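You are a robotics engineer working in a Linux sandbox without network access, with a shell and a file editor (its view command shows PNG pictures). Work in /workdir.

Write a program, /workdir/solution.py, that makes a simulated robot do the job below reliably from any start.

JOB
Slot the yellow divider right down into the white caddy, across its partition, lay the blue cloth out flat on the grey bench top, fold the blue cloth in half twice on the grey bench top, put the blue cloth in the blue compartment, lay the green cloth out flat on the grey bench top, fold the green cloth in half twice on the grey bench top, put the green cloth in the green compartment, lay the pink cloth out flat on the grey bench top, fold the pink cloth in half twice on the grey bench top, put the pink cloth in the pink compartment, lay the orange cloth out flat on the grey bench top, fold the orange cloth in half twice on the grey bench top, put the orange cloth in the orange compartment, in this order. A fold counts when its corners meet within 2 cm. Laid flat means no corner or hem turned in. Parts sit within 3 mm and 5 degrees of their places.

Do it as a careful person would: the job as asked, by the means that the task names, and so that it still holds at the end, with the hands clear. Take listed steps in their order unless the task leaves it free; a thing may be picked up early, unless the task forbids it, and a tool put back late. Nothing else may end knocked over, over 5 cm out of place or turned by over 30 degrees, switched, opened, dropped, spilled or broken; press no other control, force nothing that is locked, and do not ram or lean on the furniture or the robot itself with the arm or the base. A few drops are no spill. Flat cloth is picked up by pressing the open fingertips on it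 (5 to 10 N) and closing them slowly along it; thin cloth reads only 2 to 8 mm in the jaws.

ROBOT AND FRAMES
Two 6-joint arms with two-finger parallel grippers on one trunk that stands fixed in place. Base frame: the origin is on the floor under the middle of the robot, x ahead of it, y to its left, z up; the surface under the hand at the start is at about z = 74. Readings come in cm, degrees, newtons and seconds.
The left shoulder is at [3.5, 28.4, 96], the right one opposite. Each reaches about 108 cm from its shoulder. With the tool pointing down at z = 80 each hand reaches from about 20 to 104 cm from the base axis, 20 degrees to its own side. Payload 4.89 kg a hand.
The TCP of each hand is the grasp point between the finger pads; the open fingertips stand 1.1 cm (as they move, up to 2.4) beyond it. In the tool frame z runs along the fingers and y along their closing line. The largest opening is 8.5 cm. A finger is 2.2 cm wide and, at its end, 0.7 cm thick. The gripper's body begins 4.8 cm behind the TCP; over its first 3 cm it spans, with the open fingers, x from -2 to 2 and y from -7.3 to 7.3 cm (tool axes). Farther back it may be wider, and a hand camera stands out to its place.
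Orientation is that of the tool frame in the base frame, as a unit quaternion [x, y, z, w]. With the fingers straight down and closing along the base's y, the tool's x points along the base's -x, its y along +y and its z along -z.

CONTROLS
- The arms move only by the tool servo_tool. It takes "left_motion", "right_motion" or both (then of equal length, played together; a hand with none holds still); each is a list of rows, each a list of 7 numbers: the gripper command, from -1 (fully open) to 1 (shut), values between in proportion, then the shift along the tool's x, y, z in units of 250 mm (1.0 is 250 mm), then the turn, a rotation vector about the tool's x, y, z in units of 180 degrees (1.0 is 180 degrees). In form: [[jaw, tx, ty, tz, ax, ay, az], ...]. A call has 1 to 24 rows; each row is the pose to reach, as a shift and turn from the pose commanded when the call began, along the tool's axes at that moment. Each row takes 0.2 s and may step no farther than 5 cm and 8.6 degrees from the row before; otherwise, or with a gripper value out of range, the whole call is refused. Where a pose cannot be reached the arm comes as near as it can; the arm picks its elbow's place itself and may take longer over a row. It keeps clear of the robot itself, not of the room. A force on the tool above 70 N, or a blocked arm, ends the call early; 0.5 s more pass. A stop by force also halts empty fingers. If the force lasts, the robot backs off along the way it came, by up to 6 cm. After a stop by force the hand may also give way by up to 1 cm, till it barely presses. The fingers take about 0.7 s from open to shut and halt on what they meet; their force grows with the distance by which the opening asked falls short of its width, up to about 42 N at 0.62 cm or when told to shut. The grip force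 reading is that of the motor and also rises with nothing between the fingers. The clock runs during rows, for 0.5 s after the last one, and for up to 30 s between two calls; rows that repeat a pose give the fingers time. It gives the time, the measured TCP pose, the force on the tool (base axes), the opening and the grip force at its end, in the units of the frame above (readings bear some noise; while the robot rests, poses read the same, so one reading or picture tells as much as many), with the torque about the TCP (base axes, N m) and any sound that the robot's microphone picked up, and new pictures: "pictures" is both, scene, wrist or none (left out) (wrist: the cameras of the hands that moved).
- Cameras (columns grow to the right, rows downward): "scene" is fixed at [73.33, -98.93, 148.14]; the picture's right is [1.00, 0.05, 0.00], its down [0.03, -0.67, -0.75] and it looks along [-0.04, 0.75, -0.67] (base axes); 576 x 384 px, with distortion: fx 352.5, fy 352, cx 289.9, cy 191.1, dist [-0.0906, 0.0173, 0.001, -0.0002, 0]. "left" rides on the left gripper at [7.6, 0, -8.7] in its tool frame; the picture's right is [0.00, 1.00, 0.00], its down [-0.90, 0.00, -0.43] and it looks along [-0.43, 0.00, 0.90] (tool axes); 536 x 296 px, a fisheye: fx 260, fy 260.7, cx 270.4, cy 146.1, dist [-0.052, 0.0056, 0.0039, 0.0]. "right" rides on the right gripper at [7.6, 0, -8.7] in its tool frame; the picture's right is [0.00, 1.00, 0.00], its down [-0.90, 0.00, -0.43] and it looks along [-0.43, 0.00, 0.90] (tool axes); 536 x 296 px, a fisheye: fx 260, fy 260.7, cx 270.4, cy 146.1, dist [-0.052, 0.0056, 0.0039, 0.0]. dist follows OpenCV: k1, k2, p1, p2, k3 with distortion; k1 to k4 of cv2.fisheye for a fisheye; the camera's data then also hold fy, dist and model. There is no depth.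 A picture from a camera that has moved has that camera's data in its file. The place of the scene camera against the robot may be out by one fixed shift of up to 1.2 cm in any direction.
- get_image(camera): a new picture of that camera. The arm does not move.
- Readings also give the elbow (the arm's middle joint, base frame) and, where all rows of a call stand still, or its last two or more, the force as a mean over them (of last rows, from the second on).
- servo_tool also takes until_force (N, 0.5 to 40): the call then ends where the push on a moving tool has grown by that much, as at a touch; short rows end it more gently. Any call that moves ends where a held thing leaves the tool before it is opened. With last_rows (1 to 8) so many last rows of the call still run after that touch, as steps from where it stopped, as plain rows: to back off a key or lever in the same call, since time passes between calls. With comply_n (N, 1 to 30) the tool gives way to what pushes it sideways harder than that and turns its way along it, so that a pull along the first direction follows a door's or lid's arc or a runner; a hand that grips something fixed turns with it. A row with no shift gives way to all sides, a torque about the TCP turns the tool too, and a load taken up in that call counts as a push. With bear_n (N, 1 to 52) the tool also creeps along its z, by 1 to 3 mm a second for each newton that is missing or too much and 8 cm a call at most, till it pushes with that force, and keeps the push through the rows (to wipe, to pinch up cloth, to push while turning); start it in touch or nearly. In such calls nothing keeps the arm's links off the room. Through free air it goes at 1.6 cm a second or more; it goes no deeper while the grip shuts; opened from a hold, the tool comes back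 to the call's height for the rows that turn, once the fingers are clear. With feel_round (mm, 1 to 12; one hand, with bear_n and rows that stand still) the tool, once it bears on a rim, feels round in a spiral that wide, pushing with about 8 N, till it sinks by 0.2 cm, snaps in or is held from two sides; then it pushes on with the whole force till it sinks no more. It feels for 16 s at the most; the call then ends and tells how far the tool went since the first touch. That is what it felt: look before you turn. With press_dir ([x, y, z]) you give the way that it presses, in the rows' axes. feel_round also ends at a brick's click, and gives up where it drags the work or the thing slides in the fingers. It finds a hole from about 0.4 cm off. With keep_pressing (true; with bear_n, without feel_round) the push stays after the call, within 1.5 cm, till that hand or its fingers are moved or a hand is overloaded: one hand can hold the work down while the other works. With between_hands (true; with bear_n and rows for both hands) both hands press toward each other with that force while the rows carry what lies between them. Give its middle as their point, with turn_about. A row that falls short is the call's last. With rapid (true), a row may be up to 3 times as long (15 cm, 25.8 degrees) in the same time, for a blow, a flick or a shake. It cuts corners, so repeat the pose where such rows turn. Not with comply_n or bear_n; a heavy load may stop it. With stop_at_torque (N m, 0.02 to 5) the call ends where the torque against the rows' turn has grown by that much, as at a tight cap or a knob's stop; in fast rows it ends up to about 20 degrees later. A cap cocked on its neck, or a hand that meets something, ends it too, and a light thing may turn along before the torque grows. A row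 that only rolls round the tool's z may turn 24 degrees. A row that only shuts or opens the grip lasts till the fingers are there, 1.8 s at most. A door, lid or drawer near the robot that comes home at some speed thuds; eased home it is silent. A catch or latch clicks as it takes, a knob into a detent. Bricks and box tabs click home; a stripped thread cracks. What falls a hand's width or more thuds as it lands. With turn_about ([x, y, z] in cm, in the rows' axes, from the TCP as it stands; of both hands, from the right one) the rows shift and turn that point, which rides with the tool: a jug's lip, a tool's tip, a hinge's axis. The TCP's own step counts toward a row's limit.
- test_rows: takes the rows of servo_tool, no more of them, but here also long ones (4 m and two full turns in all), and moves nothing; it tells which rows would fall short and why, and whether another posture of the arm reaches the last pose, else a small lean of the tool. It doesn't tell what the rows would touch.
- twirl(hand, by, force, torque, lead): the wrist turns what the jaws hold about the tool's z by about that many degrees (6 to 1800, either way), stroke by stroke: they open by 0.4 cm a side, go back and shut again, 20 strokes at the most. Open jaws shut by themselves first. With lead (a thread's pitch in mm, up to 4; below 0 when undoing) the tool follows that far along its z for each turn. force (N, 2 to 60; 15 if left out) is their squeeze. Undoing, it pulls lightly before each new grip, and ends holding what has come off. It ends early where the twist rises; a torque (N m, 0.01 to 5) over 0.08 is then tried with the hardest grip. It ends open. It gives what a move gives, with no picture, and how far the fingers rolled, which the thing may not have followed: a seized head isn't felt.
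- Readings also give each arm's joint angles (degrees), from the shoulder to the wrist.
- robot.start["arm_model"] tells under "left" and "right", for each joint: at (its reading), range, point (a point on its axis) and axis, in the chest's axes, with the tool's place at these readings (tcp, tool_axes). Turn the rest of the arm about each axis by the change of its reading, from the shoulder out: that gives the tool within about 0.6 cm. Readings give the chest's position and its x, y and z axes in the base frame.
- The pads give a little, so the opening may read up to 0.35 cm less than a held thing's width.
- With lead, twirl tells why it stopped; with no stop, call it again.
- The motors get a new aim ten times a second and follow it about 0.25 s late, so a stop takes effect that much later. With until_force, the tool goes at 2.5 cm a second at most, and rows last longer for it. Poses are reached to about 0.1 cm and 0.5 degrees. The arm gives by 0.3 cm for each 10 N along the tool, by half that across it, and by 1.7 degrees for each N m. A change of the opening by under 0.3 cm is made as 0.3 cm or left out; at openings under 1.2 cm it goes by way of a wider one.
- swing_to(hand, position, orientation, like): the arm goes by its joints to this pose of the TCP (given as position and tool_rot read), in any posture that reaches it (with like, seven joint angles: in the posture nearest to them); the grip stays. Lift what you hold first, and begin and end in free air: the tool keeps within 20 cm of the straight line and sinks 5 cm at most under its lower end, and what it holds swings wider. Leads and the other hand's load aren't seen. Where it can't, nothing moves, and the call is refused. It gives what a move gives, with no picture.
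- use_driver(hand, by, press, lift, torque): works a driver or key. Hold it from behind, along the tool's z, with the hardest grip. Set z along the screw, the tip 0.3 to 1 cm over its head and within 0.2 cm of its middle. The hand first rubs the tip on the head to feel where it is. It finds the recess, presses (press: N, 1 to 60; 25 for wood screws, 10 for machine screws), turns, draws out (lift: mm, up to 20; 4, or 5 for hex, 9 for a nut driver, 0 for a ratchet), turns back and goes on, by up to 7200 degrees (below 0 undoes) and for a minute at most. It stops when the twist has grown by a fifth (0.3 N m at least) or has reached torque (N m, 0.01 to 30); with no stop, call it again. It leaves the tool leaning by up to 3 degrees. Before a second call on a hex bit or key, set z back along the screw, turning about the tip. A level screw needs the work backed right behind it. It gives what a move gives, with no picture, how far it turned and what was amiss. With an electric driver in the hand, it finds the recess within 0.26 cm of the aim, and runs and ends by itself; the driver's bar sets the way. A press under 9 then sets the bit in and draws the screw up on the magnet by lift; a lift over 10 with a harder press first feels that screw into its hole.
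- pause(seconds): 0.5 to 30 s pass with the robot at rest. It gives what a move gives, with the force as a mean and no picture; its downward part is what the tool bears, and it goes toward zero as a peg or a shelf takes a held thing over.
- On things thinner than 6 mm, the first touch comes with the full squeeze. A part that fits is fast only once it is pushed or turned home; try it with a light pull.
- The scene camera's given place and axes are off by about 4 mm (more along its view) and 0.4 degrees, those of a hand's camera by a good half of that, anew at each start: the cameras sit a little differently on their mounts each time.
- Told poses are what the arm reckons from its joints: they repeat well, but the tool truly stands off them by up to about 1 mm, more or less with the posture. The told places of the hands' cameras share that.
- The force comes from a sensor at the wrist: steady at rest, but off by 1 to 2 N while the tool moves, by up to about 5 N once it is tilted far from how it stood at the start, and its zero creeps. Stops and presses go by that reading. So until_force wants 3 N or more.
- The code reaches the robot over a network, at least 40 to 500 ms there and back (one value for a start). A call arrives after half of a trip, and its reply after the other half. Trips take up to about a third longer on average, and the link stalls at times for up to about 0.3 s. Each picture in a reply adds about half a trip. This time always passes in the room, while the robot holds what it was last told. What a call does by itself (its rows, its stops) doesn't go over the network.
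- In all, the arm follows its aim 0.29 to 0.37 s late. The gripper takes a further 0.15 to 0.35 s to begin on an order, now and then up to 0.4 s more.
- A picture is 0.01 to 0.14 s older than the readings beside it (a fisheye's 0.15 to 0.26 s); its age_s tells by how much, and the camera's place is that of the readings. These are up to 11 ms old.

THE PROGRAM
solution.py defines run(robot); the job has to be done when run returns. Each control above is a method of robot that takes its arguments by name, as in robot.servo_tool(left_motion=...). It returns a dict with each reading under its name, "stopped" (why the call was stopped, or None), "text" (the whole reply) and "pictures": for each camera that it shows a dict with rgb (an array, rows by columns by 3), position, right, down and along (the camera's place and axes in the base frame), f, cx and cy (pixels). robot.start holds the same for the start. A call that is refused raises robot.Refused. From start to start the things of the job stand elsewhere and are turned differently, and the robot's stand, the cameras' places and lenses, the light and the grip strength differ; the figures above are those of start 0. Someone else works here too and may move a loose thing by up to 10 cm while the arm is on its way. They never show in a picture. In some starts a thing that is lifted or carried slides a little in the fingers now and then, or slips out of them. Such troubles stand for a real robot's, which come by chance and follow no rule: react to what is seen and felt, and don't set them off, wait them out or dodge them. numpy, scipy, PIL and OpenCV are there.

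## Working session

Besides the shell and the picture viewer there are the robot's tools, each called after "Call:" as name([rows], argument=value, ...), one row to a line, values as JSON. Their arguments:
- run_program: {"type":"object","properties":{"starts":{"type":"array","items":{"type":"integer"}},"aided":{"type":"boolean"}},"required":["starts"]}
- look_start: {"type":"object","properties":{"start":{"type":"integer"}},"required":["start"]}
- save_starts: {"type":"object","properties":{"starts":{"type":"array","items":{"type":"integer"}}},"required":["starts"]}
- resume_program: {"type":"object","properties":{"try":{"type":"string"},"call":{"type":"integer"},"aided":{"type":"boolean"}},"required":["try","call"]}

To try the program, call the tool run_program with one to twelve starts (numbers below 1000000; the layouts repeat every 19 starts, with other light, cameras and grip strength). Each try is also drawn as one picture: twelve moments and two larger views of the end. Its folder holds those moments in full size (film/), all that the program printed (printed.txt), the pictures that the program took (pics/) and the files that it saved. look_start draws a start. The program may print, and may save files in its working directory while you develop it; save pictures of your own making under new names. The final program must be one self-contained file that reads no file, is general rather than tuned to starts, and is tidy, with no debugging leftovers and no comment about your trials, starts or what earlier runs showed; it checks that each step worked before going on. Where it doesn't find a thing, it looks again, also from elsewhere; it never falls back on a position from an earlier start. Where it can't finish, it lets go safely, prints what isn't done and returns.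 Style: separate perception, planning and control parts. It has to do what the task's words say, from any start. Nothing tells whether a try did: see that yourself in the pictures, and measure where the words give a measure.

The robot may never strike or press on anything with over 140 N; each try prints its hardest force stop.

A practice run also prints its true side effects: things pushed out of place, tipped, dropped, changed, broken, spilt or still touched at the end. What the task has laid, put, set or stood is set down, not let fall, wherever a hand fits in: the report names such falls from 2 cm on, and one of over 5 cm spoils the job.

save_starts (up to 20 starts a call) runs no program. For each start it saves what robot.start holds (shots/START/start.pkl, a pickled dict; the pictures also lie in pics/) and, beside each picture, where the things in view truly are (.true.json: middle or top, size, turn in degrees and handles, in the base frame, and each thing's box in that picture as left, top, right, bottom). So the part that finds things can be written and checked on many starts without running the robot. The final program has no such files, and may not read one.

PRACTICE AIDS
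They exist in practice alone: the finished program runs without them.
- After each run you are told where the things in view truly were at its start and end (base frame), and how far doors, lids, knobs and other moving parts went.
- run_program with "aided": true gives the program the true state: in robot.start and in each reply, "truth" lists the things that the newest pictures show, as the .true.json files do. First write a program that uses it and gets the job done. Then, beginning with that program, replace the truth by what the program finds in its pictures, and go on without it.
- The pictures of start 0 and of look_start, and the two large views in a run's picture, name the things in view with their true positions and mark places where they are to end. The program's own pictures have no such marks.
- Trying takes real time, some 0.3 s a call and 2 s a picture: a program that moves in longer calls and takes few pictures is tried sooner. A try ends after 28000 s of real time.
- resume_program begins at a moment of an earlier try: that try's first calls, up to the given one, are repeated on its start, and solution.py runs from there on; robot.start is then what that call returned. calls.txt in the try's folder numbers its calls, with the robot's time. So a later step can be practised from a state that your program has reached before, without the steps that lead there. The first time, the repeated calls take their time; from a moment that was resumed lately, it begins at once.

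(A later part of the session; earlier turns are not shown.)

```bash
cd /workdir && ls src && wc -l src/p*.py && cat build.sh && cat src/p0_head.py && cat src/p4_clothplan.py
```

```text
base0.py
cap.py
dev.py
dev2.py
dev3.py
e.py
e1.py
e10.py
e11.py
e12.py
e13.py
e14.py
e15.py
e2.py
e3.py
e4.py
e5.py
e6.py
e7.py
e8.py
e9.py
ex.py
geo.py
p0_head.py
p1_percep.py
p2_cloth.py
p3_plan.py
p4_clothplan.py
p5_control.py
p6_hands.py
p7_job.py
   92 src/p0_head.py
  302 src/p1_percep.py
  232 src/p2_cloth.py
  170 src/p3_plan.py
  333 src/p4_clothplan.py
  126 src/p5_control.py
  222 src/p6_hands.py
  245 src/p7_job.py
 1722 total
#!/bin/bash
cd /workdir
if [ -n "$1" ]; then cat src/p[0-9]*.py src/dev.py src/dev2.py src/dev3.py src/$1 > solution.py; else cat src/p[0-9]*.py > solution.py; fi
cat src/p[0-9]*.py > lib.py
python3 -m py_compile solution.py
"""Slots the divider into the caddy, then lays out, folds and puts away four cloths.

Parts: geometry, perception, planning, control and the job itself. Units: cm, degrees, newtons.
"""
import contextlib
import itertools
from dataclasses import dataclass, replace
from functools import cached_property

import cv2
import numpy as np
from scipy import ndimage
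from scipy.optimize import least_squares
from scipy.spatial.transform import Rotation

HANDS = ("left", "right")
SIDE = {"left": 1.0, "right": -1.0}
OTHER = {"left": "right", "right": "left"}
CLOTHS = ("blue", "green", "pink", "orange")

NOMINAL_BENCH_Z = 74.0
FULL_OPENING = 8.5
LEAST_OPENING = 1.4  # the fingers reach narrower openings only by a slow detour
FINGERTIP = 2.4  # how far the shut fingertips stand beyond the TCP

# The caddy in its own frame, whose x runs along the divider's slot.
CADDY_SIDE, CADDY_HEIGHT, CADDY_FLOOR = 34.0, 4.0, 0.45
LABEL_SIDE = 13.0
LABELS = {"blue": (-8.4, 8.4), "green": (-8.4, -8.4), "pink": (8.4, 8.4), "orange": (8.4, -8.4)}
DIVIDER_SIZE = np.array([33.0, 0.4, 5.2])
STAND_SIZE = (22.0, 5.0)
CLOTH_SIDE = 25.5


class Trouble(Exception):
    """A step did not go as planned."""


# ======================================================================================
# Geometry
# ======================================================================================

def turn(axis, degrees):
    return Rotation.from_euler(axis, degrees, degrees=True).as_matrix()


def norm(v):
    return np.linalg.norm(v, axis=-1)


def unit(v):
    v = np.asarray(v, float)
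    return v / (norm(v)[..., None] + 1e-12)


def heading(v):
    return float(np.degrees(np.arctan2(v[1], v[0])))


def direction(degrees):
    return np.array([np.cos(np.radians(degrees)), np.sin(np.radians(degrees))])


def leftward(v):
    return np.stack([-v[..., 1], v[..., 0]], -1)


def cross(a, b):
    return a[..., 0] * b[..., 1] - a[..., 1] * b[..., 0]


def wrap(angle, period=360.0, about=0.0):
    return (angle - about + period / 2) % period - period / 2 + about


def at_height(xy, z):
    xy = np.asarray(xy, float)[..., :2]
    return np.concatenate([xy, np.full(xy.shape[:-1] + (1,), z)], -1)


def rectangle(centre, yaw, length, width):
    """The corners of a rectangle, anticlockwise."""
    u = direction(yaw)
    signs = np.array([[1, 1], [-1, 1], [-1, -1], [1, -1]]) / 2
    return np.asarray(centre)[:2] + (signs * [length, width]) @ np.array([u, leftward(u)])


def along_sides(polygon, count):
    """So many evenly spaced points on each side of a polygon."""
    return np.vstack(np.linspace(polygon, np.roll(polygon, -1, 0), count, endpoint=False))


# ---- handling the divider --------------------------------------------------------------

DIVIDER_GRIP = np.array([-1.9, 0.0, 2.3])  # beside the middle, so that the fingers clear the partition


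def divider_grip(divider, opening=0.0):
    return Pose(divider.to_base(DIVIDER_GRIP), divider.yaw, -divider.dip, opening)


def divider_seat(caddy):
    return Placed(caddy.to_base([0, 0, DIVIDER_SIZE[2] / 2]), wrap(caddy.yaw, 180))


def slotting(seat):
    """The hand's poses that work the divider in, weaving so that it finds its way: first the far end into its slot,
    then the near end, then the notch over the partition."""
    rim = CADDY_HEIGHT - CADDY_FLOOR
    along, across, about_end = np.array([[1, 0, 0, 0, 0], [0, 1, 0, 0, 0], [0, 0.5, 0, -np.degrees(1 / DIVIDER_SIZE[0]), 0]])

    def weave(first, last, way, swings):
        return [(x, 0, z, 0, dip) + swing * way for (x, z, dip), swing in zip(np.linspace(first, last, len(swings)), swings)]

    points = [(-0.3, 0, rim + 1.8, 0, 3.5),
              *weave((-0.3, rim + 1.05, 3.5), (-0.3, rim + 0.4, 3.5), across, [0.25, -0.25] * 3),
              *weave((-0.15, rim + 0.2, 3.5), (0.5, rim - 0.8, 3.5), across, [0.25, -0.25] * 3 + [0.17, -0.12, 0.07, 0]),
              *weave((0.5, rim - 0.8, 3), (0.65, rim - 0.8, -0.3), about_end, 0.6 * np.sin(np.linspace(0, 4 * np.pi, 33))),
              *weave((0.3, rim / 2 + 0.15, 0), (0.3, rim / 2 - 0.6, 0), along, [0.3, -0.3] * 3 + [0]), (0.3, 0, -0.4, 0, 0)]
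    return [divider_grip(Placed(seat.to_base(point[:3]), seat.yaw + point[3], point[4])) for point in points]


# ---- handling cloth --------------------------------------------------------------------

IN_JAWS = 1.7  # how much of a pinched cloth is drawn up between the fingers
HEM = 2.3  # how far from its edge a cloth is pinched
FOLDED_DROP = 10.3  # how far a twice folded cloth hangs below the fingertips


@dataclass(frozen=True)
class Track:
    """A straight way over a surface for one hand, or for two side by side."""
    origin: np.ndarray
    way: np.ndarray
    yaws: dict
    sense: float = 0.0  # 1 where the left hand keeps to the left of the way, -1 where the right one does
    span: float = 0.0
    splay: float = 0.0  # how far two hands lean away from each other

    def at(self, along, height, tilt=0.0, opening=0.0):
        """The hands' poses at a point of the track; with a positive tilt the wrists go ahead."""
        poses = {}
        for hand, yaw in self.yaws.items():
            outward = self.sense * SIDE[hand] * leftward(self.way)
            xy = self.origin[:2] + along * self.way + outward * self.span / 2
            poses[hand] = touching(xy, self.origin[2] + height, yaw, opening, tilt * self.way + self.splay * outward)
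        return poses

    def moved(self, middle, by, ahead):
        """The track turned by an angle, with its origin so far ahead of a place."""
        way = direction(heading(self.way) + by)
        return replace(self, origin=middle + ahead * at_height(way, 0), way=way,
                       yaws={hand: yaw + by for hand, yaw in self.yaws.items()})

    def spanning(self, span):
        return replace(self, span=span, splay=float(np.clip(2 * (19 - span), 0, 16)))


@dataclass(frozen=True)
class Laying:
    """How a cloth is taken up, hung from the hands and laid down along a track, up to the track's origin."""
    grips: dict
    track: Track
    free: float  # how far the cloth hangs below the fingertips
    drag: float  # how far its end is drawn over the surface
    tilt: float
    height: float = 0.3

    def turned(self, way):
        """How a direction in the cloth lies once the cloth has been laid down."""
        hand, grip = next(iter(self.grips.items()))
        return direction(heading(way) + self.track.yaws[hand] - grip.yaw)

    def hanging(self, clearance=2.5):
        return self.track.at(-self.free - self.drag - 2, self.free + clearance)

    def ascent(self, reach):
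        lifts = [{hand: pose.raised(share * (self.free + 1.5)).but(opening=0.0) for hand, pose in self.grips.items()}
                 for share in (1, 0.75, 0.5, 0.25)]
        return [next(filter(reach.allows, lifts), lifts[-1]), self.hanging()]

    def descent(self):
        at, free = self.track.at, self.free
        return [at(-free - self.drag, free), at(-free - self.drag / 2, free - 1.5), at(-free, free - 3),
                at(-1.5, 3, self.tilt), at(0, self.height, self.tilt)]

    def retreat(self, opening):
        return self.track.at(0.3 + self.tilt / 12, self.height + 3.6 - self.tilt / 16, self.tilt, opening)

    def landmarks(self, reach):
        return [self.grips, *self.ascent(reach), self.descent()[-1], self.retreat(2.4)]

    def suits(self, reach):
        stages = [reach.with_rests(stage) for stage in self.landmarks(reach)]
        return reach.allows(*stages) and reach.passes(*stages[1:3])


@dataclass(frozen=True)
class Stowing(Laying):
    """A laying that begins with a clamp on a folded cloth's crease and leads over the caddy's walls."""
    crease: Track = None

    def ascent(self, reach):
        clearance = DIVIDER_SIZE[2] + 3
        return [self.crease.at(-4, self.free), self.crease.at(-4, self.free + clearance), self.hanging(clearance)]

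    def descent(self):
        return [self.hanging(), *super().descent()]


@dataclass(frozen=True)
class Stroking:
    """How each hand turns out a piece of hem: one finger holds the cloth at a track's origin, the other pushes on."""
    tracks: list

    def at(self, height, tilt, opening):
        return {hand: pose for track in self.tracks
                for hand, pose in track.at(0.6 * (opening - 1.5), height, tilt, opening).items()}

    def approach(self):
        return [self.at(1.2, 0, 1.5), self.at(0.7, -3.5, 1.5), self.at(0.2, -3.5, 1.5)]

    def push(self):
        return [self.at(0.2, -3.5, opening) for opening in (1.5, *np.linspace(1.5, FULL_OPENING, 10), FULL_OPENING)]

    def landmarks(self, reach):
        return [self.at(7, 0, 1.5), self.at(0, 0, 1.5), self.at(0, 0, FULL_OPENING)]

    def suits(self, reach):
        return reach.allows(*self.landmarks(reach))


def in_order(options):
    return [plan for _, plan in sorted(options, key=lambda option: option[0])]


def work_spot(room, reach):
    """The place with the most room for the flat cloth where both hands can work on it."""
    xy, cell = room.bench.xy, room.bench.CELL
    steps = np.arange(-20, 20.1, cell)
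    margin = np.maximum(abs(steps)[:, None], abs(steps)) - CLOTH_SIDE / 2
    crowding = cv2.filter2D(room.hindrance, -1, np.float32(np.exp(-np.maximum(margin - 1, 0) / 2)))
    cost = crowding * cell ** 2 + 0.04 * norm(xy - [55, 0]) ** 2
    near = norm(xy - [55, 0]) < 30
    for spot in at_height(xy[near][np.argsort(cost[near])[::5]], reach.bench_z):
        track = Track(spot, direction(0), {"left": -90, "right": 90}, 1, 20)
        if reach.allows(track.at(CLOTH_SIDE / 2 + 6, CLOTH_SIDE)):
            return spot
    raise Trouble("there is no room on the bench")


def place_aside(spot, room):
    """A free place behind the work spot."""
    return min((spot + [23, shift, 0] for shift in range(-15, 26, 5)),
               key=lambda place: room.crowding(rectangle(place, 0, 22, 22)))


def bite(corner, forward, z):
    """Where to pinch beside a corner so as to hold one of its sides level, the way that side runs, and the way in."""
    side = corner.ahead if forward else corner.behind
    inward = leftward(side) if forward else -leftward(side)
    other = corner.behind if forward else corner.ahead
    narrowing = np.clip(HEM * (other @ side) / max(other @ inward, 0.3), -0.5, 2.0)
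    return at_height(corner.tip + (2.8 + narrowing) * side + HEM * inward, z), side, inward


def two_hand_spreads(bites, spot, reach, room):
    """The ways to spread a cloth by the hem between two bites, the easiest first."""
    free = CLOTH_SIDE - HEM - IN_JAWS
    options = []
    for sense, flips, lean in itertools.product((1, -1), ((0, 0), (0, 1), (1, 0)), (0, 10, 18)):
        held = dict(zip(HANDS, bites[::sense]))
        chord = held["right"][0] - held["left"][0]
        swing = wrap(heading(chord) + 90)
        yaws = {hand: SIDE[hand] * (180 * flip - 90) for hand, flip in zip(HANDS, flips)}
        track = Track(spot, np.array([sense, 0.0]), yaws, sense).spanning(np.clip(norm(chord) - 1.5, 9, 19))
        grips = {}
        for hand, (place, side, _) in held.items():
            yaw = yaws[hand] + swing + wrap(heading(side) - heading(SIDE[hand] * chord))
            grips[hand] = touching(place, place[2], yaw, 3.6, -lean * direction(yaw) * (direction(yaw) @ side))
        if abs(swing) < 125 and reach.allows(grips):
            cost = abs(swing) + 60 * sum(flips) + 2 * lean + 15 * sense - 8 * min(reach.gap(grips), 5)
            options += [(cost - 3 * tilt - 8 * drag + 10 * shift,
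                         Laying(grips, track.moved(spot + [shift, 0, 0], 0, free - CLOTH_SIDE / 2), free, drag, tilt))
                        for tilt, drag, shift in itertools.product((40, 25, 10), (7, 4), (0, 3))]
    return in_order(options)


def one_hand_spreads(bites, spot, reach, room):
    """The ways to hang a cloth from one of some bites and lay it down again, the easiest first."""
    half = CLOTH_SIDE / np.sqrt(2)
    free = 2 * half - HEM - IN_JAWS - 1
    beds = [(spot + [0, shift, 0], bearing) for bearing in (-115, -90, -65, 65, 90, 115) for shift in (-5, 0, 5, 10)]
    costs = [room.crowding(rectangle(middle, bearing, 2 * half + 12, 20)) + norm(middle - spot) + abs(abs(bearing) - 90) / 6
             for middle, bearing in beds]
    options = []
    for hand, (place, side, inward), lean, facing in itertools.product(HANDS, bites, (0, 15, -15), (1, -1)):
        yaw = wrap(heading(facing * side), about=reach.bearing(hand, place))
        grips = {hand: touching(place, place[2], yaw, 3.6, lean * direction(yaw))}
        if reach.allows(grips, {hand: grips[hand].raised(7)}):
            for cost, (middle, bearing) in zip(costs, beds):
                by = wrap(yaw + bearing - heading(inward), about=reach.bearing(hand, middle)) - yaw
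                track = Track(middle, inward, {hand: yaw}).moved(middle, by, free - half)
                options.append((cost + abs(by) / 15 + abs(lean), Laying(grips, track, free, 4, 30)))
    return in_order(options)


def pair_promise(cloth, first, second, laid):
    """How likely two corners, anticlockwise in this order, are the two ends of a hem that isn't turned in."""
    chord = second.tip - first.tip
    run = (second.place - first.place) % cloth.perimeter
    bends = [abs(wrap(heading(way) - heading(chord))) for way in (first.ahead, -second.behind)]
    doubt = ((max(norm(chord) - CLOTH_SIDE - 0.5, 0) / 1.5) ** 2 + (max(run - CLOTH_SIDE - 1, 0) / 7) ** 2
             + (max(CLOTH_SIDE - 3 - run, 0) / 3.5) ** 2 + (max(max(bends) - 45, 0) / 30) ** 2)
    if cloth.opened > 0.72:
        doubt += 2 * np.clip(CLOTH_SIDE - 0.8 - norm(chord), 0, 2) + 2 * (1 - cross(unit(chord), laid))
    return np.sqrt(first.promise * second.promise) * (np.exp(-doubt / 2) + 0.02) * (13 < norm(chord) < 33)


def spreads(cloth, spot, reach, room, shunned, laid, most_hands):
    """The ways to open a cloth out, the most promising first.

    They keep off the shunned places. 'laid' is the way that the cloth was last laid down, or zero.
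    """
    hull = cv2.convexHull(np.float32(cloth.outline))[:, 0]
    corners, lifted = [], laid.any()
    for corner in cloth.corners():
        promise = corner.promise + (0.15 if lifted else 0.02) * corner.pointed * (depth_inside(hull, corner.tip) < 1)
        promise *= 0.2 ** sum(norm(corner.tip - place) < 5 for place in shunned)
        corners.append(replace(corner, promise=promise / (1 + room.crowding(rectangle(corner.tip, 0, 5, 5)) / 4)))
    choices = [(-corner.promise * (0.03 if lifted else 0.2) * min(norm(corner.tip - cloth.middle) / 14, 1.2),
                (one_hand_spreads, corner, corner)) for corner in corners]
    if most_hands == 2:
        choices += [(-pair_promise(cloth, *pair, laid), (two_hand_spreads, *pair))
                    for pair in itertools.permutations(corners, 2)]
    for planner, first, second in in_order(choice for choice in choices if choice[0] < 0):
        bites = bite(first, True, reach.bench_z), bite(second, False, reach.bench_z)
        if all(room.fingers_fit(place) for place, _, _ in bites):
            plans = (plan for plan in planner(bites, spot, reach, room) if plan.suits(reach))
            yield from itertools.compress(plans, (rank in (0, 1, 3, 6, 10, 15) for rank in range(16)))


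def hems_to_stroke(cloth, laid, stroked):
    """The near and the far hem, as far as they are worth stroking out; the one that was held last comes first."""
    options = []
    for hem in cloth.hems():
        times = sum(hem.outward @ way > 0.7 for way in stroked)
        need = max(hem.nicks + hem.short * (1 if hem.outward @ laid > 0 else 0.7))
        if abs(hem.outward[0]) > 0.7 and times < 2 and len(stroked) < 3 and (need > 0.6 or not stroked):
            options.append((0.5 * times - need if stroked else -hem.outward @ laid, hem))
    return in_order(options)


def strokings(hem, z):
    """The ways to stroke out both ends of a hem; where a corner is missing, the stroke turns toward it."""
    for share in (1, 0):
        tracks = []
        for hand, k in zip(HANDS, np.argsort(-hem.ends[:, 1])):
            inward = unit(hem.ends[1 - k] - hem.ends[k])
            fan = share * np.clip((hem.nicks[k] - 0.4) / (hem.short[k] + 0.5), 0, 0.8)
            way = unit(hem.outward - fan * inward)
            back = np.clip(hem.short[k] + 2 * hem.nicks[k] + 1 + fan, 4.6 + fan, 9)
            origin = hem.ends[k] + 2.1 * (1 - fan) * inward - back * way
            tracks.append(Track(at_height(origin, z), way, {hand: wrap(heading(way) + 90, 180, -90 * SIDE[hand])}))
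        yield Stroking(tracks)


def midlines(frame, z, inset):
    """The tracks that put both hands on a midline of a frame, with their cameras outward."""
    middles = (frame + np.roll(frame, -1, 0)) / 2 - frame.mean(0)
    for to_left, sense in itertools.product(middles, (1, -1)):
        swing = wrap(heading(to_left) - 90)
        if abs(swing) < 100:
            yield Track(at_height(frame.mean(0), z), -sense * leftward(unit(to_left)),
                        {hand: swing - 90 * SIDE[hand] for hand in HANDS}, sense, 2 * (norm(to_left) - inset)), swing


def first_folds(cloth, spot, room, laid):
    """The ways to lift the flat cloth by its midline and lay it down doubled, turned to suit the second fold.

    The half that ends up underneath loses length in the bend, so the pinch lies a little behind the midline.
    """
    free = CLOTH_SIDE / 2 - IN_JAWS
    options = []
    for (line, swing), across, tilt, shift in itertools.product(
            midlines(cloth.frame, spot[2], 1.9), (-75, -60, -45, 45, 60, 75), (35, 20, 5), (0, -5, 5)):
        middle = spot + [0, shift, 0]
        track = line.moved(middle, across - swing, free + 0.7 - CLOTH_SIDE / 4)
        bed = rectangle(middle[:2] - 2 * track.way, heading(track.way), 22, CLOTH_SIDE + 4)
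        cost = (abs(swing) + abs(across - swing) / 4 + abs(abs(across) - 65) - 2 * tilt + 60 * (line.way @ laid)
                + abs(shift) + room.crowding(bed))
        options.append((cost, Laying(line.at(-0.3, 0, 0, 3.4), track, free, 8, tilt, 1.6)))
    return in_order(options)


def second_folds(cloth, spot):
    """The ways to lift the doubled cloth by its short midline and lay it down doubled again."""
    options = []
    for (line, swing), splay in itertools.product(midlines(cloth.frame, spot[2], 2.1), (6, 9, 12, 16, 20)):
        if line.span < CLOTH_SIDE / 2:
            line = replace(line, splay=splay)
            track = line.moved(spot, -swing, FOLDED_DROP + 0.7 - CLOTH_SIDE / 4)
            cost = 5 * splay + abs(swing) + 5 * line.sense * np.sign(spot[0] - 48)
            options.append((cost, Laying(line.at(0, 0.3, 0, 5.3), track, FOLDED_DROP, 8, 0, 0.7)))
    return in_order(options)


def stowings(cloth, laid, open_corner, goal, reach):
    """The ways to take a folded cloth by its crease, which lies the way it was laid, and lay it down about a goal."""
    middles = (cloth.frame + np.roll(cloth.frame, -1, 0)) / 2
    rear, front = middles[np.argmin(middles @ laid)], middles[np.argmax(middles @ laid)]
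    way = unit(front - rear)
    place = at_height(rear + FOLDED_DROP * way, reach.bench_z)
    options = []
    for hand, quarter, side in itertools.product(HANDS, (90, -90), (0, 90, 180, 270)):
        yaw = wrap(heading(way) + quarter, about=reach.bearing(hand, place))
        crease = Track(place, way, {hand: yaw})
        by = wrap(goal.yaw + side + quarter, about=reach.bearing(hand, goal.position)) - yaw
        aside = leftward(direction(heading(way) + by)) * cross(way, open_corner)
        track = crease.moved(goal.position + at_height(aside, 0), by, FOLDED_DROP - 6)
        options.append((abs(by) + abs(yaw) / 4 + norm(goal.position - reach.base[hand]),
                        Stowing(crease.at(2, 0.2, 5, 4.5), track, FOLDED_DROP, 4.5, 0, 1.0, crease)))
    return in_order(options)
```

```bash
cd /workdir && cat src/p6_hands.py
```

```text
class Hands:
    """What the hands do over the bench."""

    def __init__(self, arms, reach):
        self.arms, self.reach = arms, reach

    def route(self, *stages):
        """The way to the first of some stages and on through the others; a hand that has no part in them rests."""
        now = self.arms.poses()
        route = self.reach.route(now, stages[0]) + [self.reach.with_rests(stage, now) for stage in stages[1:]]
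        moving = [hand for hand in HANDS
                  if hand in stages[0] or not all(self.arms.is_at(hand, stage[hand]) for stage in route)]
        return [{hand: stage[hand] for hand in moving} for stage in route]

    def travel(self, *stages):
        self.arms.follow(self.route(*stages))

    def choose(self, plans):
        """The first of some plans that the arms can carry out."""
        for plan in itertools.islice((plan for plan in plans if plan.suits(self.reach)), 40):
            if self.arms.can_follow(self.route(*plan.landmarks(self.reach))):
                return plan
        raise Trouble("the arms cannot get at it")

    def lifts(self, hands, *heights):
        return [{hand: now.raised(height) for hand, now in self.arms.poses(hands).items()} for height in heights]

    def holding(self, least=0.02):
        return [hand for hand in HANDS if self.arms.opening[hand] == 0 and self.arms.width(hand) > least]

    def check_hold(self, hands, least=0.02):
        if len(self.holding(least)) < len(hands):
            raise Trouble("the fingers hold nothing")

    def feel(self, hand, point, yaw, above=1.2, press=4):
        """Presses the shut fingertips on a surface at about a point. Gives the surface's height."""
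        pose = touching(point, point[2], yaw)
        self.travel({hand: pose.raised(above)})
        self.arms.move([{hand: pose.raised(-1.0)}], step=0.25, until_force=press)
        self.arms.move(self.lifts([hand], 0, 0, 0), bear_n=press)
        return self.arms.pose(hand).tips[2]

    # ---- the divider ----

    def take(self, hand, grip):
        self.arms.follow([{hand: grip}], step=0.5, until_force=8)
        self.arms.shut([hand])
        self.check_hold([hand])

    def carry(self, hand, goal):
        """Lifts what a hand holds straight up to a goal's height, and takes it there."""
        self.arms.follow([{hand: self.arms.pose(hand).at(z=goal.position[2])}, {hand: goal}, {hand: goal}], step=2)
        self.check_hold([hand])

    def slot(self, hand, seat):
        """Works the held divider down toward its seat. Gives how far above it the divider has stopped."""
        self.arms.move([{hand: pose} for pose in slotting(seat)], step=0.3, until_force=18)
        self.check_hold([hand])
        return self.arms.pose(hand).position[2] - divider_grip(seat).position[2]

    def put_back(self, hand, grip):
        self.carry(hand, grip.raised(7))
        self.arms.move([{hand: grip}], step=0.4, until_force=8)

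    # ---- cloth ----

    def pinch(self, poses):
        """Presses the open fingertips on cloth, shuts them along it and lifts a little."""
        self.travel(*({hand: pose.raised(height) for hand, pose in poses.items()} for height in (0.9, 0.4, 0.18)))
        self.arms.shut(poses, rows=int(1.4 * max(pose.opening for pose in poses.values()) + 0.6), bear_n=7)
        self.arms.move(self.lifts(poses, 0.25, 0.3, 0.35, 0.5, 3))
        self.check_hold(poses, 0.12)

    def lay(self, plan, opening=2.4):
        """Lays the hanging cloth down and lets go of it."""
        self.check_hold(plan.grips)
        self.arms.follow(plan.descent(), step=2.7)
        self.arms.open(plan.grips, opening)
        self.arms.move([plan.retreat(opening)], step=2)

    def spread(self, plan):
        """Lifts a cloth till it hangs free, and lays it down along the plan's track."""
        self.pinch(plan.grips)
        self.arms.follow(plan.ascent(self.reach), step=4)
        self.lay(self.stretch(plan) if len(plan.grips) == 2 else plan, 1.5)

    def stretch(self, plan):
        """Draws the hands apart till the cloth between them is just taut. Gives the plan for that span."""
        widest = replace(plan, track=plan.track.spanning(1.3 * CLOTH_SIDE))
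        self.arms.move([widest.hanging()], step=0.2, until_force=3)
        left, right = self.arms.poses().values()
        return replace(plan, track=plan.track.spanning(norm(left.tips - right.tips) - 0.4))

    def stroke(self, plan):
        self.travel(*plan.approach())
        self.arms.follow(plan.push(), bear_n=5)

    def fold(self, plan):
        self.pinch(plan.grips)
        self.arms.follow(plan.ascent(self.reach), step=2.7)
        self.lay(plan)

    def clamp(self, crease):
        """Takes a folded cloth by its crease: one finger stands on the cloth, the other scrapes the crease up to it.

        Jaws that stay wide hold a hollow loop, which the inner layers would slide out of; they grip again, tilted.
        """
        self.travel(*(crease.at(2.25, height, 5, 4.5) for height in (1.5, 0.6, 0.2)))
        openings = 4.5, 4.5, *np.linspace(4.5, LEAST_OPENING, 7)
        self.arms.move([crease.at(opening / 2, 0.2, 5, opening) for opening in openings], bear_n=5)
        for tilt, next_tilt in ((5, 32), (32, -25), (-25, 15), (15, None)):
            self.arms.move([crease.at(0.3, 0.2, tilt)] * 3)
            self.arms.move([crease.at(0.3, 0.4, tilt), crease.at(0, 1.5, tilt)])
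            if next_tilt is None or not self.holding(0.62):
                break
            self.arms.move([crease.at(0.3, 0.3, tilt)])
            self.arms.open(crease.yaws, 2.4)
            self.arms.move([crease.at(0.3, 0.25, next_tilt, opening) for opening in (2.4, 1.9, LEAST_OPENING)])
        self.check_hold(crease.yaws, 0.12)

    def let_go(self, spot):
        """Opens and clears the hands. A cloth that hangs from them is first laid down about a spot."""
        held = self.arms.poses(self.holding())
        if any(pose.tips[2] > spot[2] + 5 for pose in held.values()):
            shift = spot - np.mean([pose.tips for pose in held.values()], 0)
            stages = [{hand: self.reach.drawn_in(hand, pose.but(position=pose.position + by)) for hand, pose in held.items()}
                      for by in (at_height(shift, 0) - [7, 0, 0], shift + [7, 0, 2])]
            self.arms.move(self.route(*stages), step=2.7)
        self.arms.open(HANDS, 3.0)
        self.arms.move([{hand: self.reach.drawn_in(hand, now.raised(8)) for hand, now in self.arms.poses().items()}])


class Lookout:
    """Takes the hands' cameras to where they are needed, and keeps what they have shown."""

    def __init__(self, hands):
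        self.hands, self.arms, self.reach = hands, hands.arms, hands.reach
        self.bench = BenchMap()
        self.caddy = None
        self.bare_labels = set(CLOTHS)
        self.hand = "right"  # the leading hand, which is the one on the caddy's side

    @property
    def z(self):
        return self.reach.bench_z

    def look_from(self, hand, pose):
        pose = self.reach.drawn_in(hand, pose)
        self.arms.move(self.hands.route({hand: pose}, {hand: pose}))
        return self.arms.look(hand)

    def look_down(self, xy, height):
        """Takes a picture from over a place, with the leading hand where it can get there."""
        options = {hand: self.reach.lookout(hand, xy, self.z + height, self.arms.pose(hand).yaw) for hand in HANDS}
        hand = min(HANDS, key=lambda hand: options[hand][0] + 5 * (hand != self.hand))
        view = self.look_from(hand, options[hand][1] or self.reach.rest(hand))
        if self.caddy:
            self.bench.update(view, self.z)
        return view

    def search(self, name, spot, first_views):
        """Gives what 'spot' finds in the first picture that shows it, looking over the whole bench if need be."""
        further = (self.look_down(xy, 50) for xy in ((60, -40), (75, -15), (45, -15), (45, 25), (75, 25)))
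        for view in itertools.chain(first_views, further):
            found = spot(view)
            if found:
                return found, view
        raise Trouble(f"the {name} is nowhere to be seen")

    def note_caddy(self, caddy):
        self.caddy = caddy
        self.bench.solids["caddy"] = rectangle(caddy.position, caddy.yaw, CADDY_SIDE + 2, CADDY_SIDE + 2)

    def see_caddy(self):
        caddy, view = self.search("caddy", lambda view: spot_caddy(view, self.z),
                                  [self.look_down(self.caddy.position[:2], 42)])
        if self.bare_labels:
            self.note_caddy(measure_caddy([view], caddy, self.bare_labels)[0])
        elif norm(caddy.position - self.caddy.position) > 1.5:
            self.note_caddy(caddy)
        return view

    def survey(self):
        """Finds the caddy, and from it the bench's height and the true place of the leading hand's camera."""
        self.note_caddy(self.search("caddy", lambda view: spot_caddy(view, self.z), [self.arms.look("scene")])[0])
        self.hand = min(HANDS, key=lambda hand: norm(self.caddy.position - self.reach.base[hand]))
        views, side = [self.see_caddy()], SIDE[self.hand]
        for inward, height, yaw, lean in ((8, 32, 90, -22), (0, 20, 0, -18), (-4, 30, -90, -22), (34, 30, -90, 8)):
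            place = self.caddy.position[:2] - [0, side * inward]
            views.append(self.look_from(self.hand, viewpoint(place, self.z + height, -side * yaw, lean)))
        caddy, _ = measure_caddy(views, self.caddy, calibrate=True, height_leeway=5)
        floor = self.hands.feel(self.hand, caddy.to_base([*LABELS["blue"], 0]), 0.0)
        caddy, self.arms.mount_error[self.hand] = measure_caddy(
            views, Placed(at_height(caddy.position, floor), caddy.yaw), calibrate=True)
        self.note_caddy(caddy)
        self.reach.bench_z = floor - CADDY_FLOOR
        return views

    def see_divider(self):
        """Measures the caddy, and the divider in its stand."""
        views = self.survey()
        divider, _ = self.search("upright divider", lambda view: spot_divider(view, self.z + 5.8), views)
        divider = measure_divider(views, replace(divider, yaw=wrap(divider.yaw, 180)))
        self.bench.solids["stand"] = rectangle(divider.position, divider.yaw, *STAND_SIZE)
        return divider

    def see_cloth(self, colour, height, thickness, near=None):
        """Looks at a cloth, from elsewhere if need be, till its whole outline shows. None if it isn't on the bench."""
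        elsewhere = [(55, 0), (75, 25), (75, -25), (50, 35)]
        cloth = None
        for _ in range(7):
            near = self.bench.place_of(colour) if near is None else near
            if near is None and not elsewhere:
                break
            near = elsewhere.pop(0) if near is None else near
            cloth = find_cloth(self.look_down(near, height), colour, self.z + thickness, near, self.bench.solids["caddy"])
            if cloth and cloth.whole:
                break
            near, height = cloth and cloth.middle, min(height + 5, 55)
        return cloth
```

```bash
cd /workdir && cat src/p7_job.py
```

```text
# ======================================================================================
# The job
# ======================================================================================

class Step:
    def __init__(self, lookout):
        self.lookout, self.hands, self.arms, self.reach = lookout, lookout.hands, lookout.arms, lookout.reach


class DividerStep(Step):
    """Takes the divider from its stand and slots it into the caddy."""

    name = "slotting the divider into the caddy"

    def do(self):
        divider = None
        for _ in range(5):
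            try:
                self.carry_in(divider or self.lookout.see_divider())
            except Trouble as trouble:
                print(f"The divider needs another go: {trouble}.")
            divider = self.feel_in_slot() if self.lookout.caddy else None
            if divider and abs(divider_seat(self.lookout.caddy).to_own(divider.to_base(DIVIDER_ENDS))[:, 2]).max() < 0.3:
                return
        raise Trouble("the divider would not go home")

    def holds(self, view):
        return divider_in_place(view, divider_seat(self.lookout.caddy))

    def carry_in(self, divider):
        """Carries the divider into its slot, or back to where it stood if it doesn't go in."""
        hand, caddy = self.lookout.hand, self.lookout.caddy
        if not divider_in_place(self.lookout.look_from(hand, divider_grip(divider, 3.0).raised(4)), divider):
            raise Trouble("it has been moved")
        try:
            self.hands.take(hand, divider_grip(divider, 3.0))
            self.hands.carry(hand, slotting(divider_seat(caddy))[0])
            view = self.arms.look(hand)
            if sum(label_in_place(view, caddy, colour) for colour in CLOTHS) < 2:
                raise Trouble("the caddy has been moved")
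            if self.hands.slot(hand, divider_seat(caddy)) > 0.6:
                raise Trouble("it has not found its slot")
        except Trouble:
            if self.hands.holding():
                self.hands.put_back(hand, divider_grip(divider))
            raise
        finally:
            self.arms.open([hand], 3.0)

    def feel_in_slot(self):
        """The divider's pose, from a press on either end, if it stands in its slot. Otherwise None."""
        if not self.holds(self.lookout.see_caddy()):
            return None
        hand, seat = self.lookout.hand, divider_seat(self.lookout.caddy)
        tops = seat.to_base(DIVIDER_ENDS + [0, 0, DIVIDER_SIZE[2] / 2])
        near, far = (self.hands.feel(hand, top, seat.yaw - 90 * SIDE[hand], CADDY_HEIGHT + 0.5) - top[2] for top in tops)
        return Placed(seat.to_base([0, 0, (near + far) / 2]), seat.yaw, heading([norm(tops[1] - tops[0]), near - far]))


class ClothStep(Step):
    """Lays a cloth out, folds it twice and puts it away. Where a part of that turns out badly, it starts afresh."""

    MOST_ATTEMPTS, MOST_MOVES = 7, 45
    PATIENCE = 4  # after so many fruitless spreads with two hands the cloth is hung from one corner

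    def __init__(self, lookout, colour):
        super().__init__(lookout)
        self.colour = colour
        self.name = f"laying out, folding and putting away the {colour} cloth"
        self.moves = iter(range(self.MOST_MOVES))
        self.patience = self.PATIENCE
        self.clearings = 3  # how often another cloth may yet be laid aside
        self.leeway = 0.0  # how much of the checks' safety margin is given up
        self.near = None  # where the cloth was last laid down
        self.laid = np.zeros(2)  # the way that it was laid down
        self.shunned = []  # the places where pinching it is of no use
        self.stroked = []  # the hems that have been stroked out since

    def do(self):
        for attempt in range(self.MOST_ATTEMPTS):
            self.leeway = 0.07 * attempt
            try:
                return self.stow(*self.fold_again(self.fold(self.lay_flat())))
            except Trouble as trouble:
                self.recover(trouble)
        raise Trouble(f"the {self.colour} cloth went wrong time after time")

    def holds(self, view):
        return label_covered(view, self.lookout.caddy, self.colour)

    def recover(self, trouble):
        print(f"The {self.colour} cloth needs another go: {trouble}.")
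        self.hands.let_go(self.spot())

    def room(self):
        return Room(self.lookout.bench, self.colour)

    def spot(self):
        return work_spot(self.room(), self.reach)

    def note_laid(self, spot, plan):
        self.lookout.bench.forget(self.colour)
        self.near, self.laid, self.shunned, self.stroked = spot[:2], plan.track.way, [], []

    def see(self, height, thickness):
        cloth = self.lookout.see_cloth(self.colour, height, thickness, self.near)
        if cloth is None:
            raise Trouble("it is not on the bench")
        return cloth

    # ---- laying out ----

    def lay_flat(self):
        """Spreads and smooths the cloth till nothing is turned in. Gives the flat cloth."""
        limit = -0.05
        for _ in self.moves:
            try:
                cloth = self.lookout.see_cloth(self.colour, 38 if self.near is None else 48, 0.15, self.near)
                if cloth is None:
                    self.take_out()
                    continue
                if cloth.opened > 0.8 or cloth.opened > 0.66 and cloth.dent() < 2.5:
                    limit, self.patience = min(limit + 0.04, 0.4), self.PATIENCE
                    if cloth.unevenness() > (limit if self.stroked else -0.25) and self.stroke(cloth):
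                        continue
                    if cloth.unevenness() <= limit:
                        return cloth
                if not self.make_room():
                    self.spread(cloth, self.spot())
            except Trouble as trouble:
                self.recover(trouble)
        raise Trouble("it would not lie flat")

    def spread(self, cloth, spot):
        most_hands = 2 if self.patience > 0 else 1
        plan = self.hands.choose(spreads(cloth, spot, self.reach, self.room(), self.shunned, self.laid, most_hands))
        try:
            self.hands.spread(plan)
        except Trouble:
            missed = [hand for hand in plan.grips if hand not in self.hands.holding(0.12)]
            self.shunned += [plan.grips[hand].xy for hand in missed or plan.grips]
            raise
        self.patience = self.patience - 1 if len(plan.grips) == 2 else self.PATIENCE
        self.note_laid(spot, plan)

    def stroke(self, cloth):
        """Strokes out the hem that needs it most. Gives whether there was one to be tried."""
        hems = hems_to_stroke(cloth, self.laid, self.stroked)
        if hems:
            self.stroked.append(hems[0].outward)
            self.hands.stroke(self.hands.choose(strokings(hems[0], self.reach.bench_z)))
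        return bool(hems)

    def make_room(self):
        """Lays another cloth aside if it lies where this one is to be laid out. Gives whether there was one."""
        spot = self.spot()
        others = set(self.lookout.bench.cloths_in(rectangle(spot, 0, CLOTH_SIDE, CLOTH_SIDE))) - {self.colour}
        if not others or self.clearings == 0:
            return False
        self.clearings -= 1
        other = ClothStep(self.lookout, min(others))
        cloth, room = other.see(42, 0.15), other.room()
        plan = self.hands.choose(spreads(cloth, spot, self.reach, room, [], other.laid, 1))
        self.hands.pinch(plan.grips)
        self.arms.follow(plan.ascent(self.reach)[:1], step=4)
        self.hands.let_go(place_aside(spot, room))
        self.lookout.look_down(spot[:2] + [15, 0], 48)
        return True

    def take_out(self):
        """Takes the cloth out of the caddy and lays it on the bench."""
        view, spot = self.lookout.see_caddy(), self.spot()
        caddy = self.lookout.caddy
        for place in places_in_caddy(view, caddy, self.colour):
            if all(norm(place[:2] - tried) > 2 for tried in self.shunned):
                self.shunned.append(place[:2])
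                bites = [(place, direction(caddy.yaw + by), direction(caddy.yaw + by + 90)) for by in (0, 90)]
                plan = self.hands.choose(one_hand_spreads(bites, spot, self.reach, self.room()))
                self.hands.spread(plan)
                self.lookout.bare_labels.add(self.colour)
                return self.note_laid(spot, plan)
        raise Trouble("it is nowhere to be seen")

    # ---- folding and putting away ----

    def fold(self, flat):
        spot = self.spot()
        plan = self.hands.choose(first_folds(flat, spot, self.room(), self.laid))
        self.hands.fold(plan)
        self.note_laid(spot, plan)
        cloth = self.see(42, 0.4)
        self.shunned = [corner for corner in cloth.frame if (corner - cloth.middle) @ self.laid > 0]
        if cloth.first_fold_error(self.laid) > self.leeway:
            raise Trouble("the corners of the first fold don't meet")
        return cloth

    def fold_again(self, doubled):
        """Gives the folded cloth and the direction of the corner where its four own corners lie."""
        spot = self.spot()
        plan = self.hands.choose(second_folds(doubled, spot))
        self.hands.fold(plan)
        open_corner = -unit(plan.turned(self.laid) + plan.track.way)
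        self.note_laid(spot, plan)
        cloth = self.see(30, 0.7)
        self.shunned = [corner for corner in cloth.frame if unit(corner - cloth.middle) @ open_corner < 0.7]
        self.patience = 0
        if cloth.second_fold_error(open_corner) > self.leeway:
            raise Trouble("the corners of the second fold don't meet")
        return cloth, open_corner

    def stow(self, cloth, open_corner):
        caddy = self.lookout.caddy
        goal = Placed(caddy.to_base([*LABELS[self.colour], 0]), caddy.yaw)
        plan = self.hands.choose(stowings(cloth, self.laid, open_corner, goal, self.reach))
        self.hands.clamp(plan.crease)
        self.arms.follow(plan.ascent(self.reach), step=2.7)
        if not label_in_place(self.arms.look(*plan.grips), caddy, self.colour):
            self.hands.let_go(self.spot())
            self.lookout.see_caddy()
            raise Trouble("the caddy has been moved")
        self.hands.lay(plan)
        self.lookout.bench.forget(self.colour)
        self.lookout.bare_labels.discard(self.colour)
        view = self.lookout.look_down(goal.position[:2], 30)
        if stowing_error(view, caddy, self.colour, plan.turned(open_corner)) > 2 * self.leeway:
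            self.take_out()
            raise Trouble("it did not stay folded in its compartment")


def run(robot):
    lookout = Lookout(Hands(Arms(robot), Reach(robot.start)))
    steps = [DividerStep(lookout)] + [ClothStep(lookout, colour) for colour in CLOTHS]
    done = []
    try:
        for step in steps:
            step.do()
            done.append(step)
        view = lookout.see_caddy()
        done = [step for step in steps if step.holds(view)]
    except Trouble as trouble:
        print(f"Giving up: {trouble}.")
    with contextlib.suppress(Trouble):
        lookout.hands.travel(lookout.reach.with_rests({}, lookout.arms.poses()))
    undone = [step.name for step in steps if step not in done]
    print("Not done: " + "; ".join(undone) + "." if undone else "The job is done.")
```

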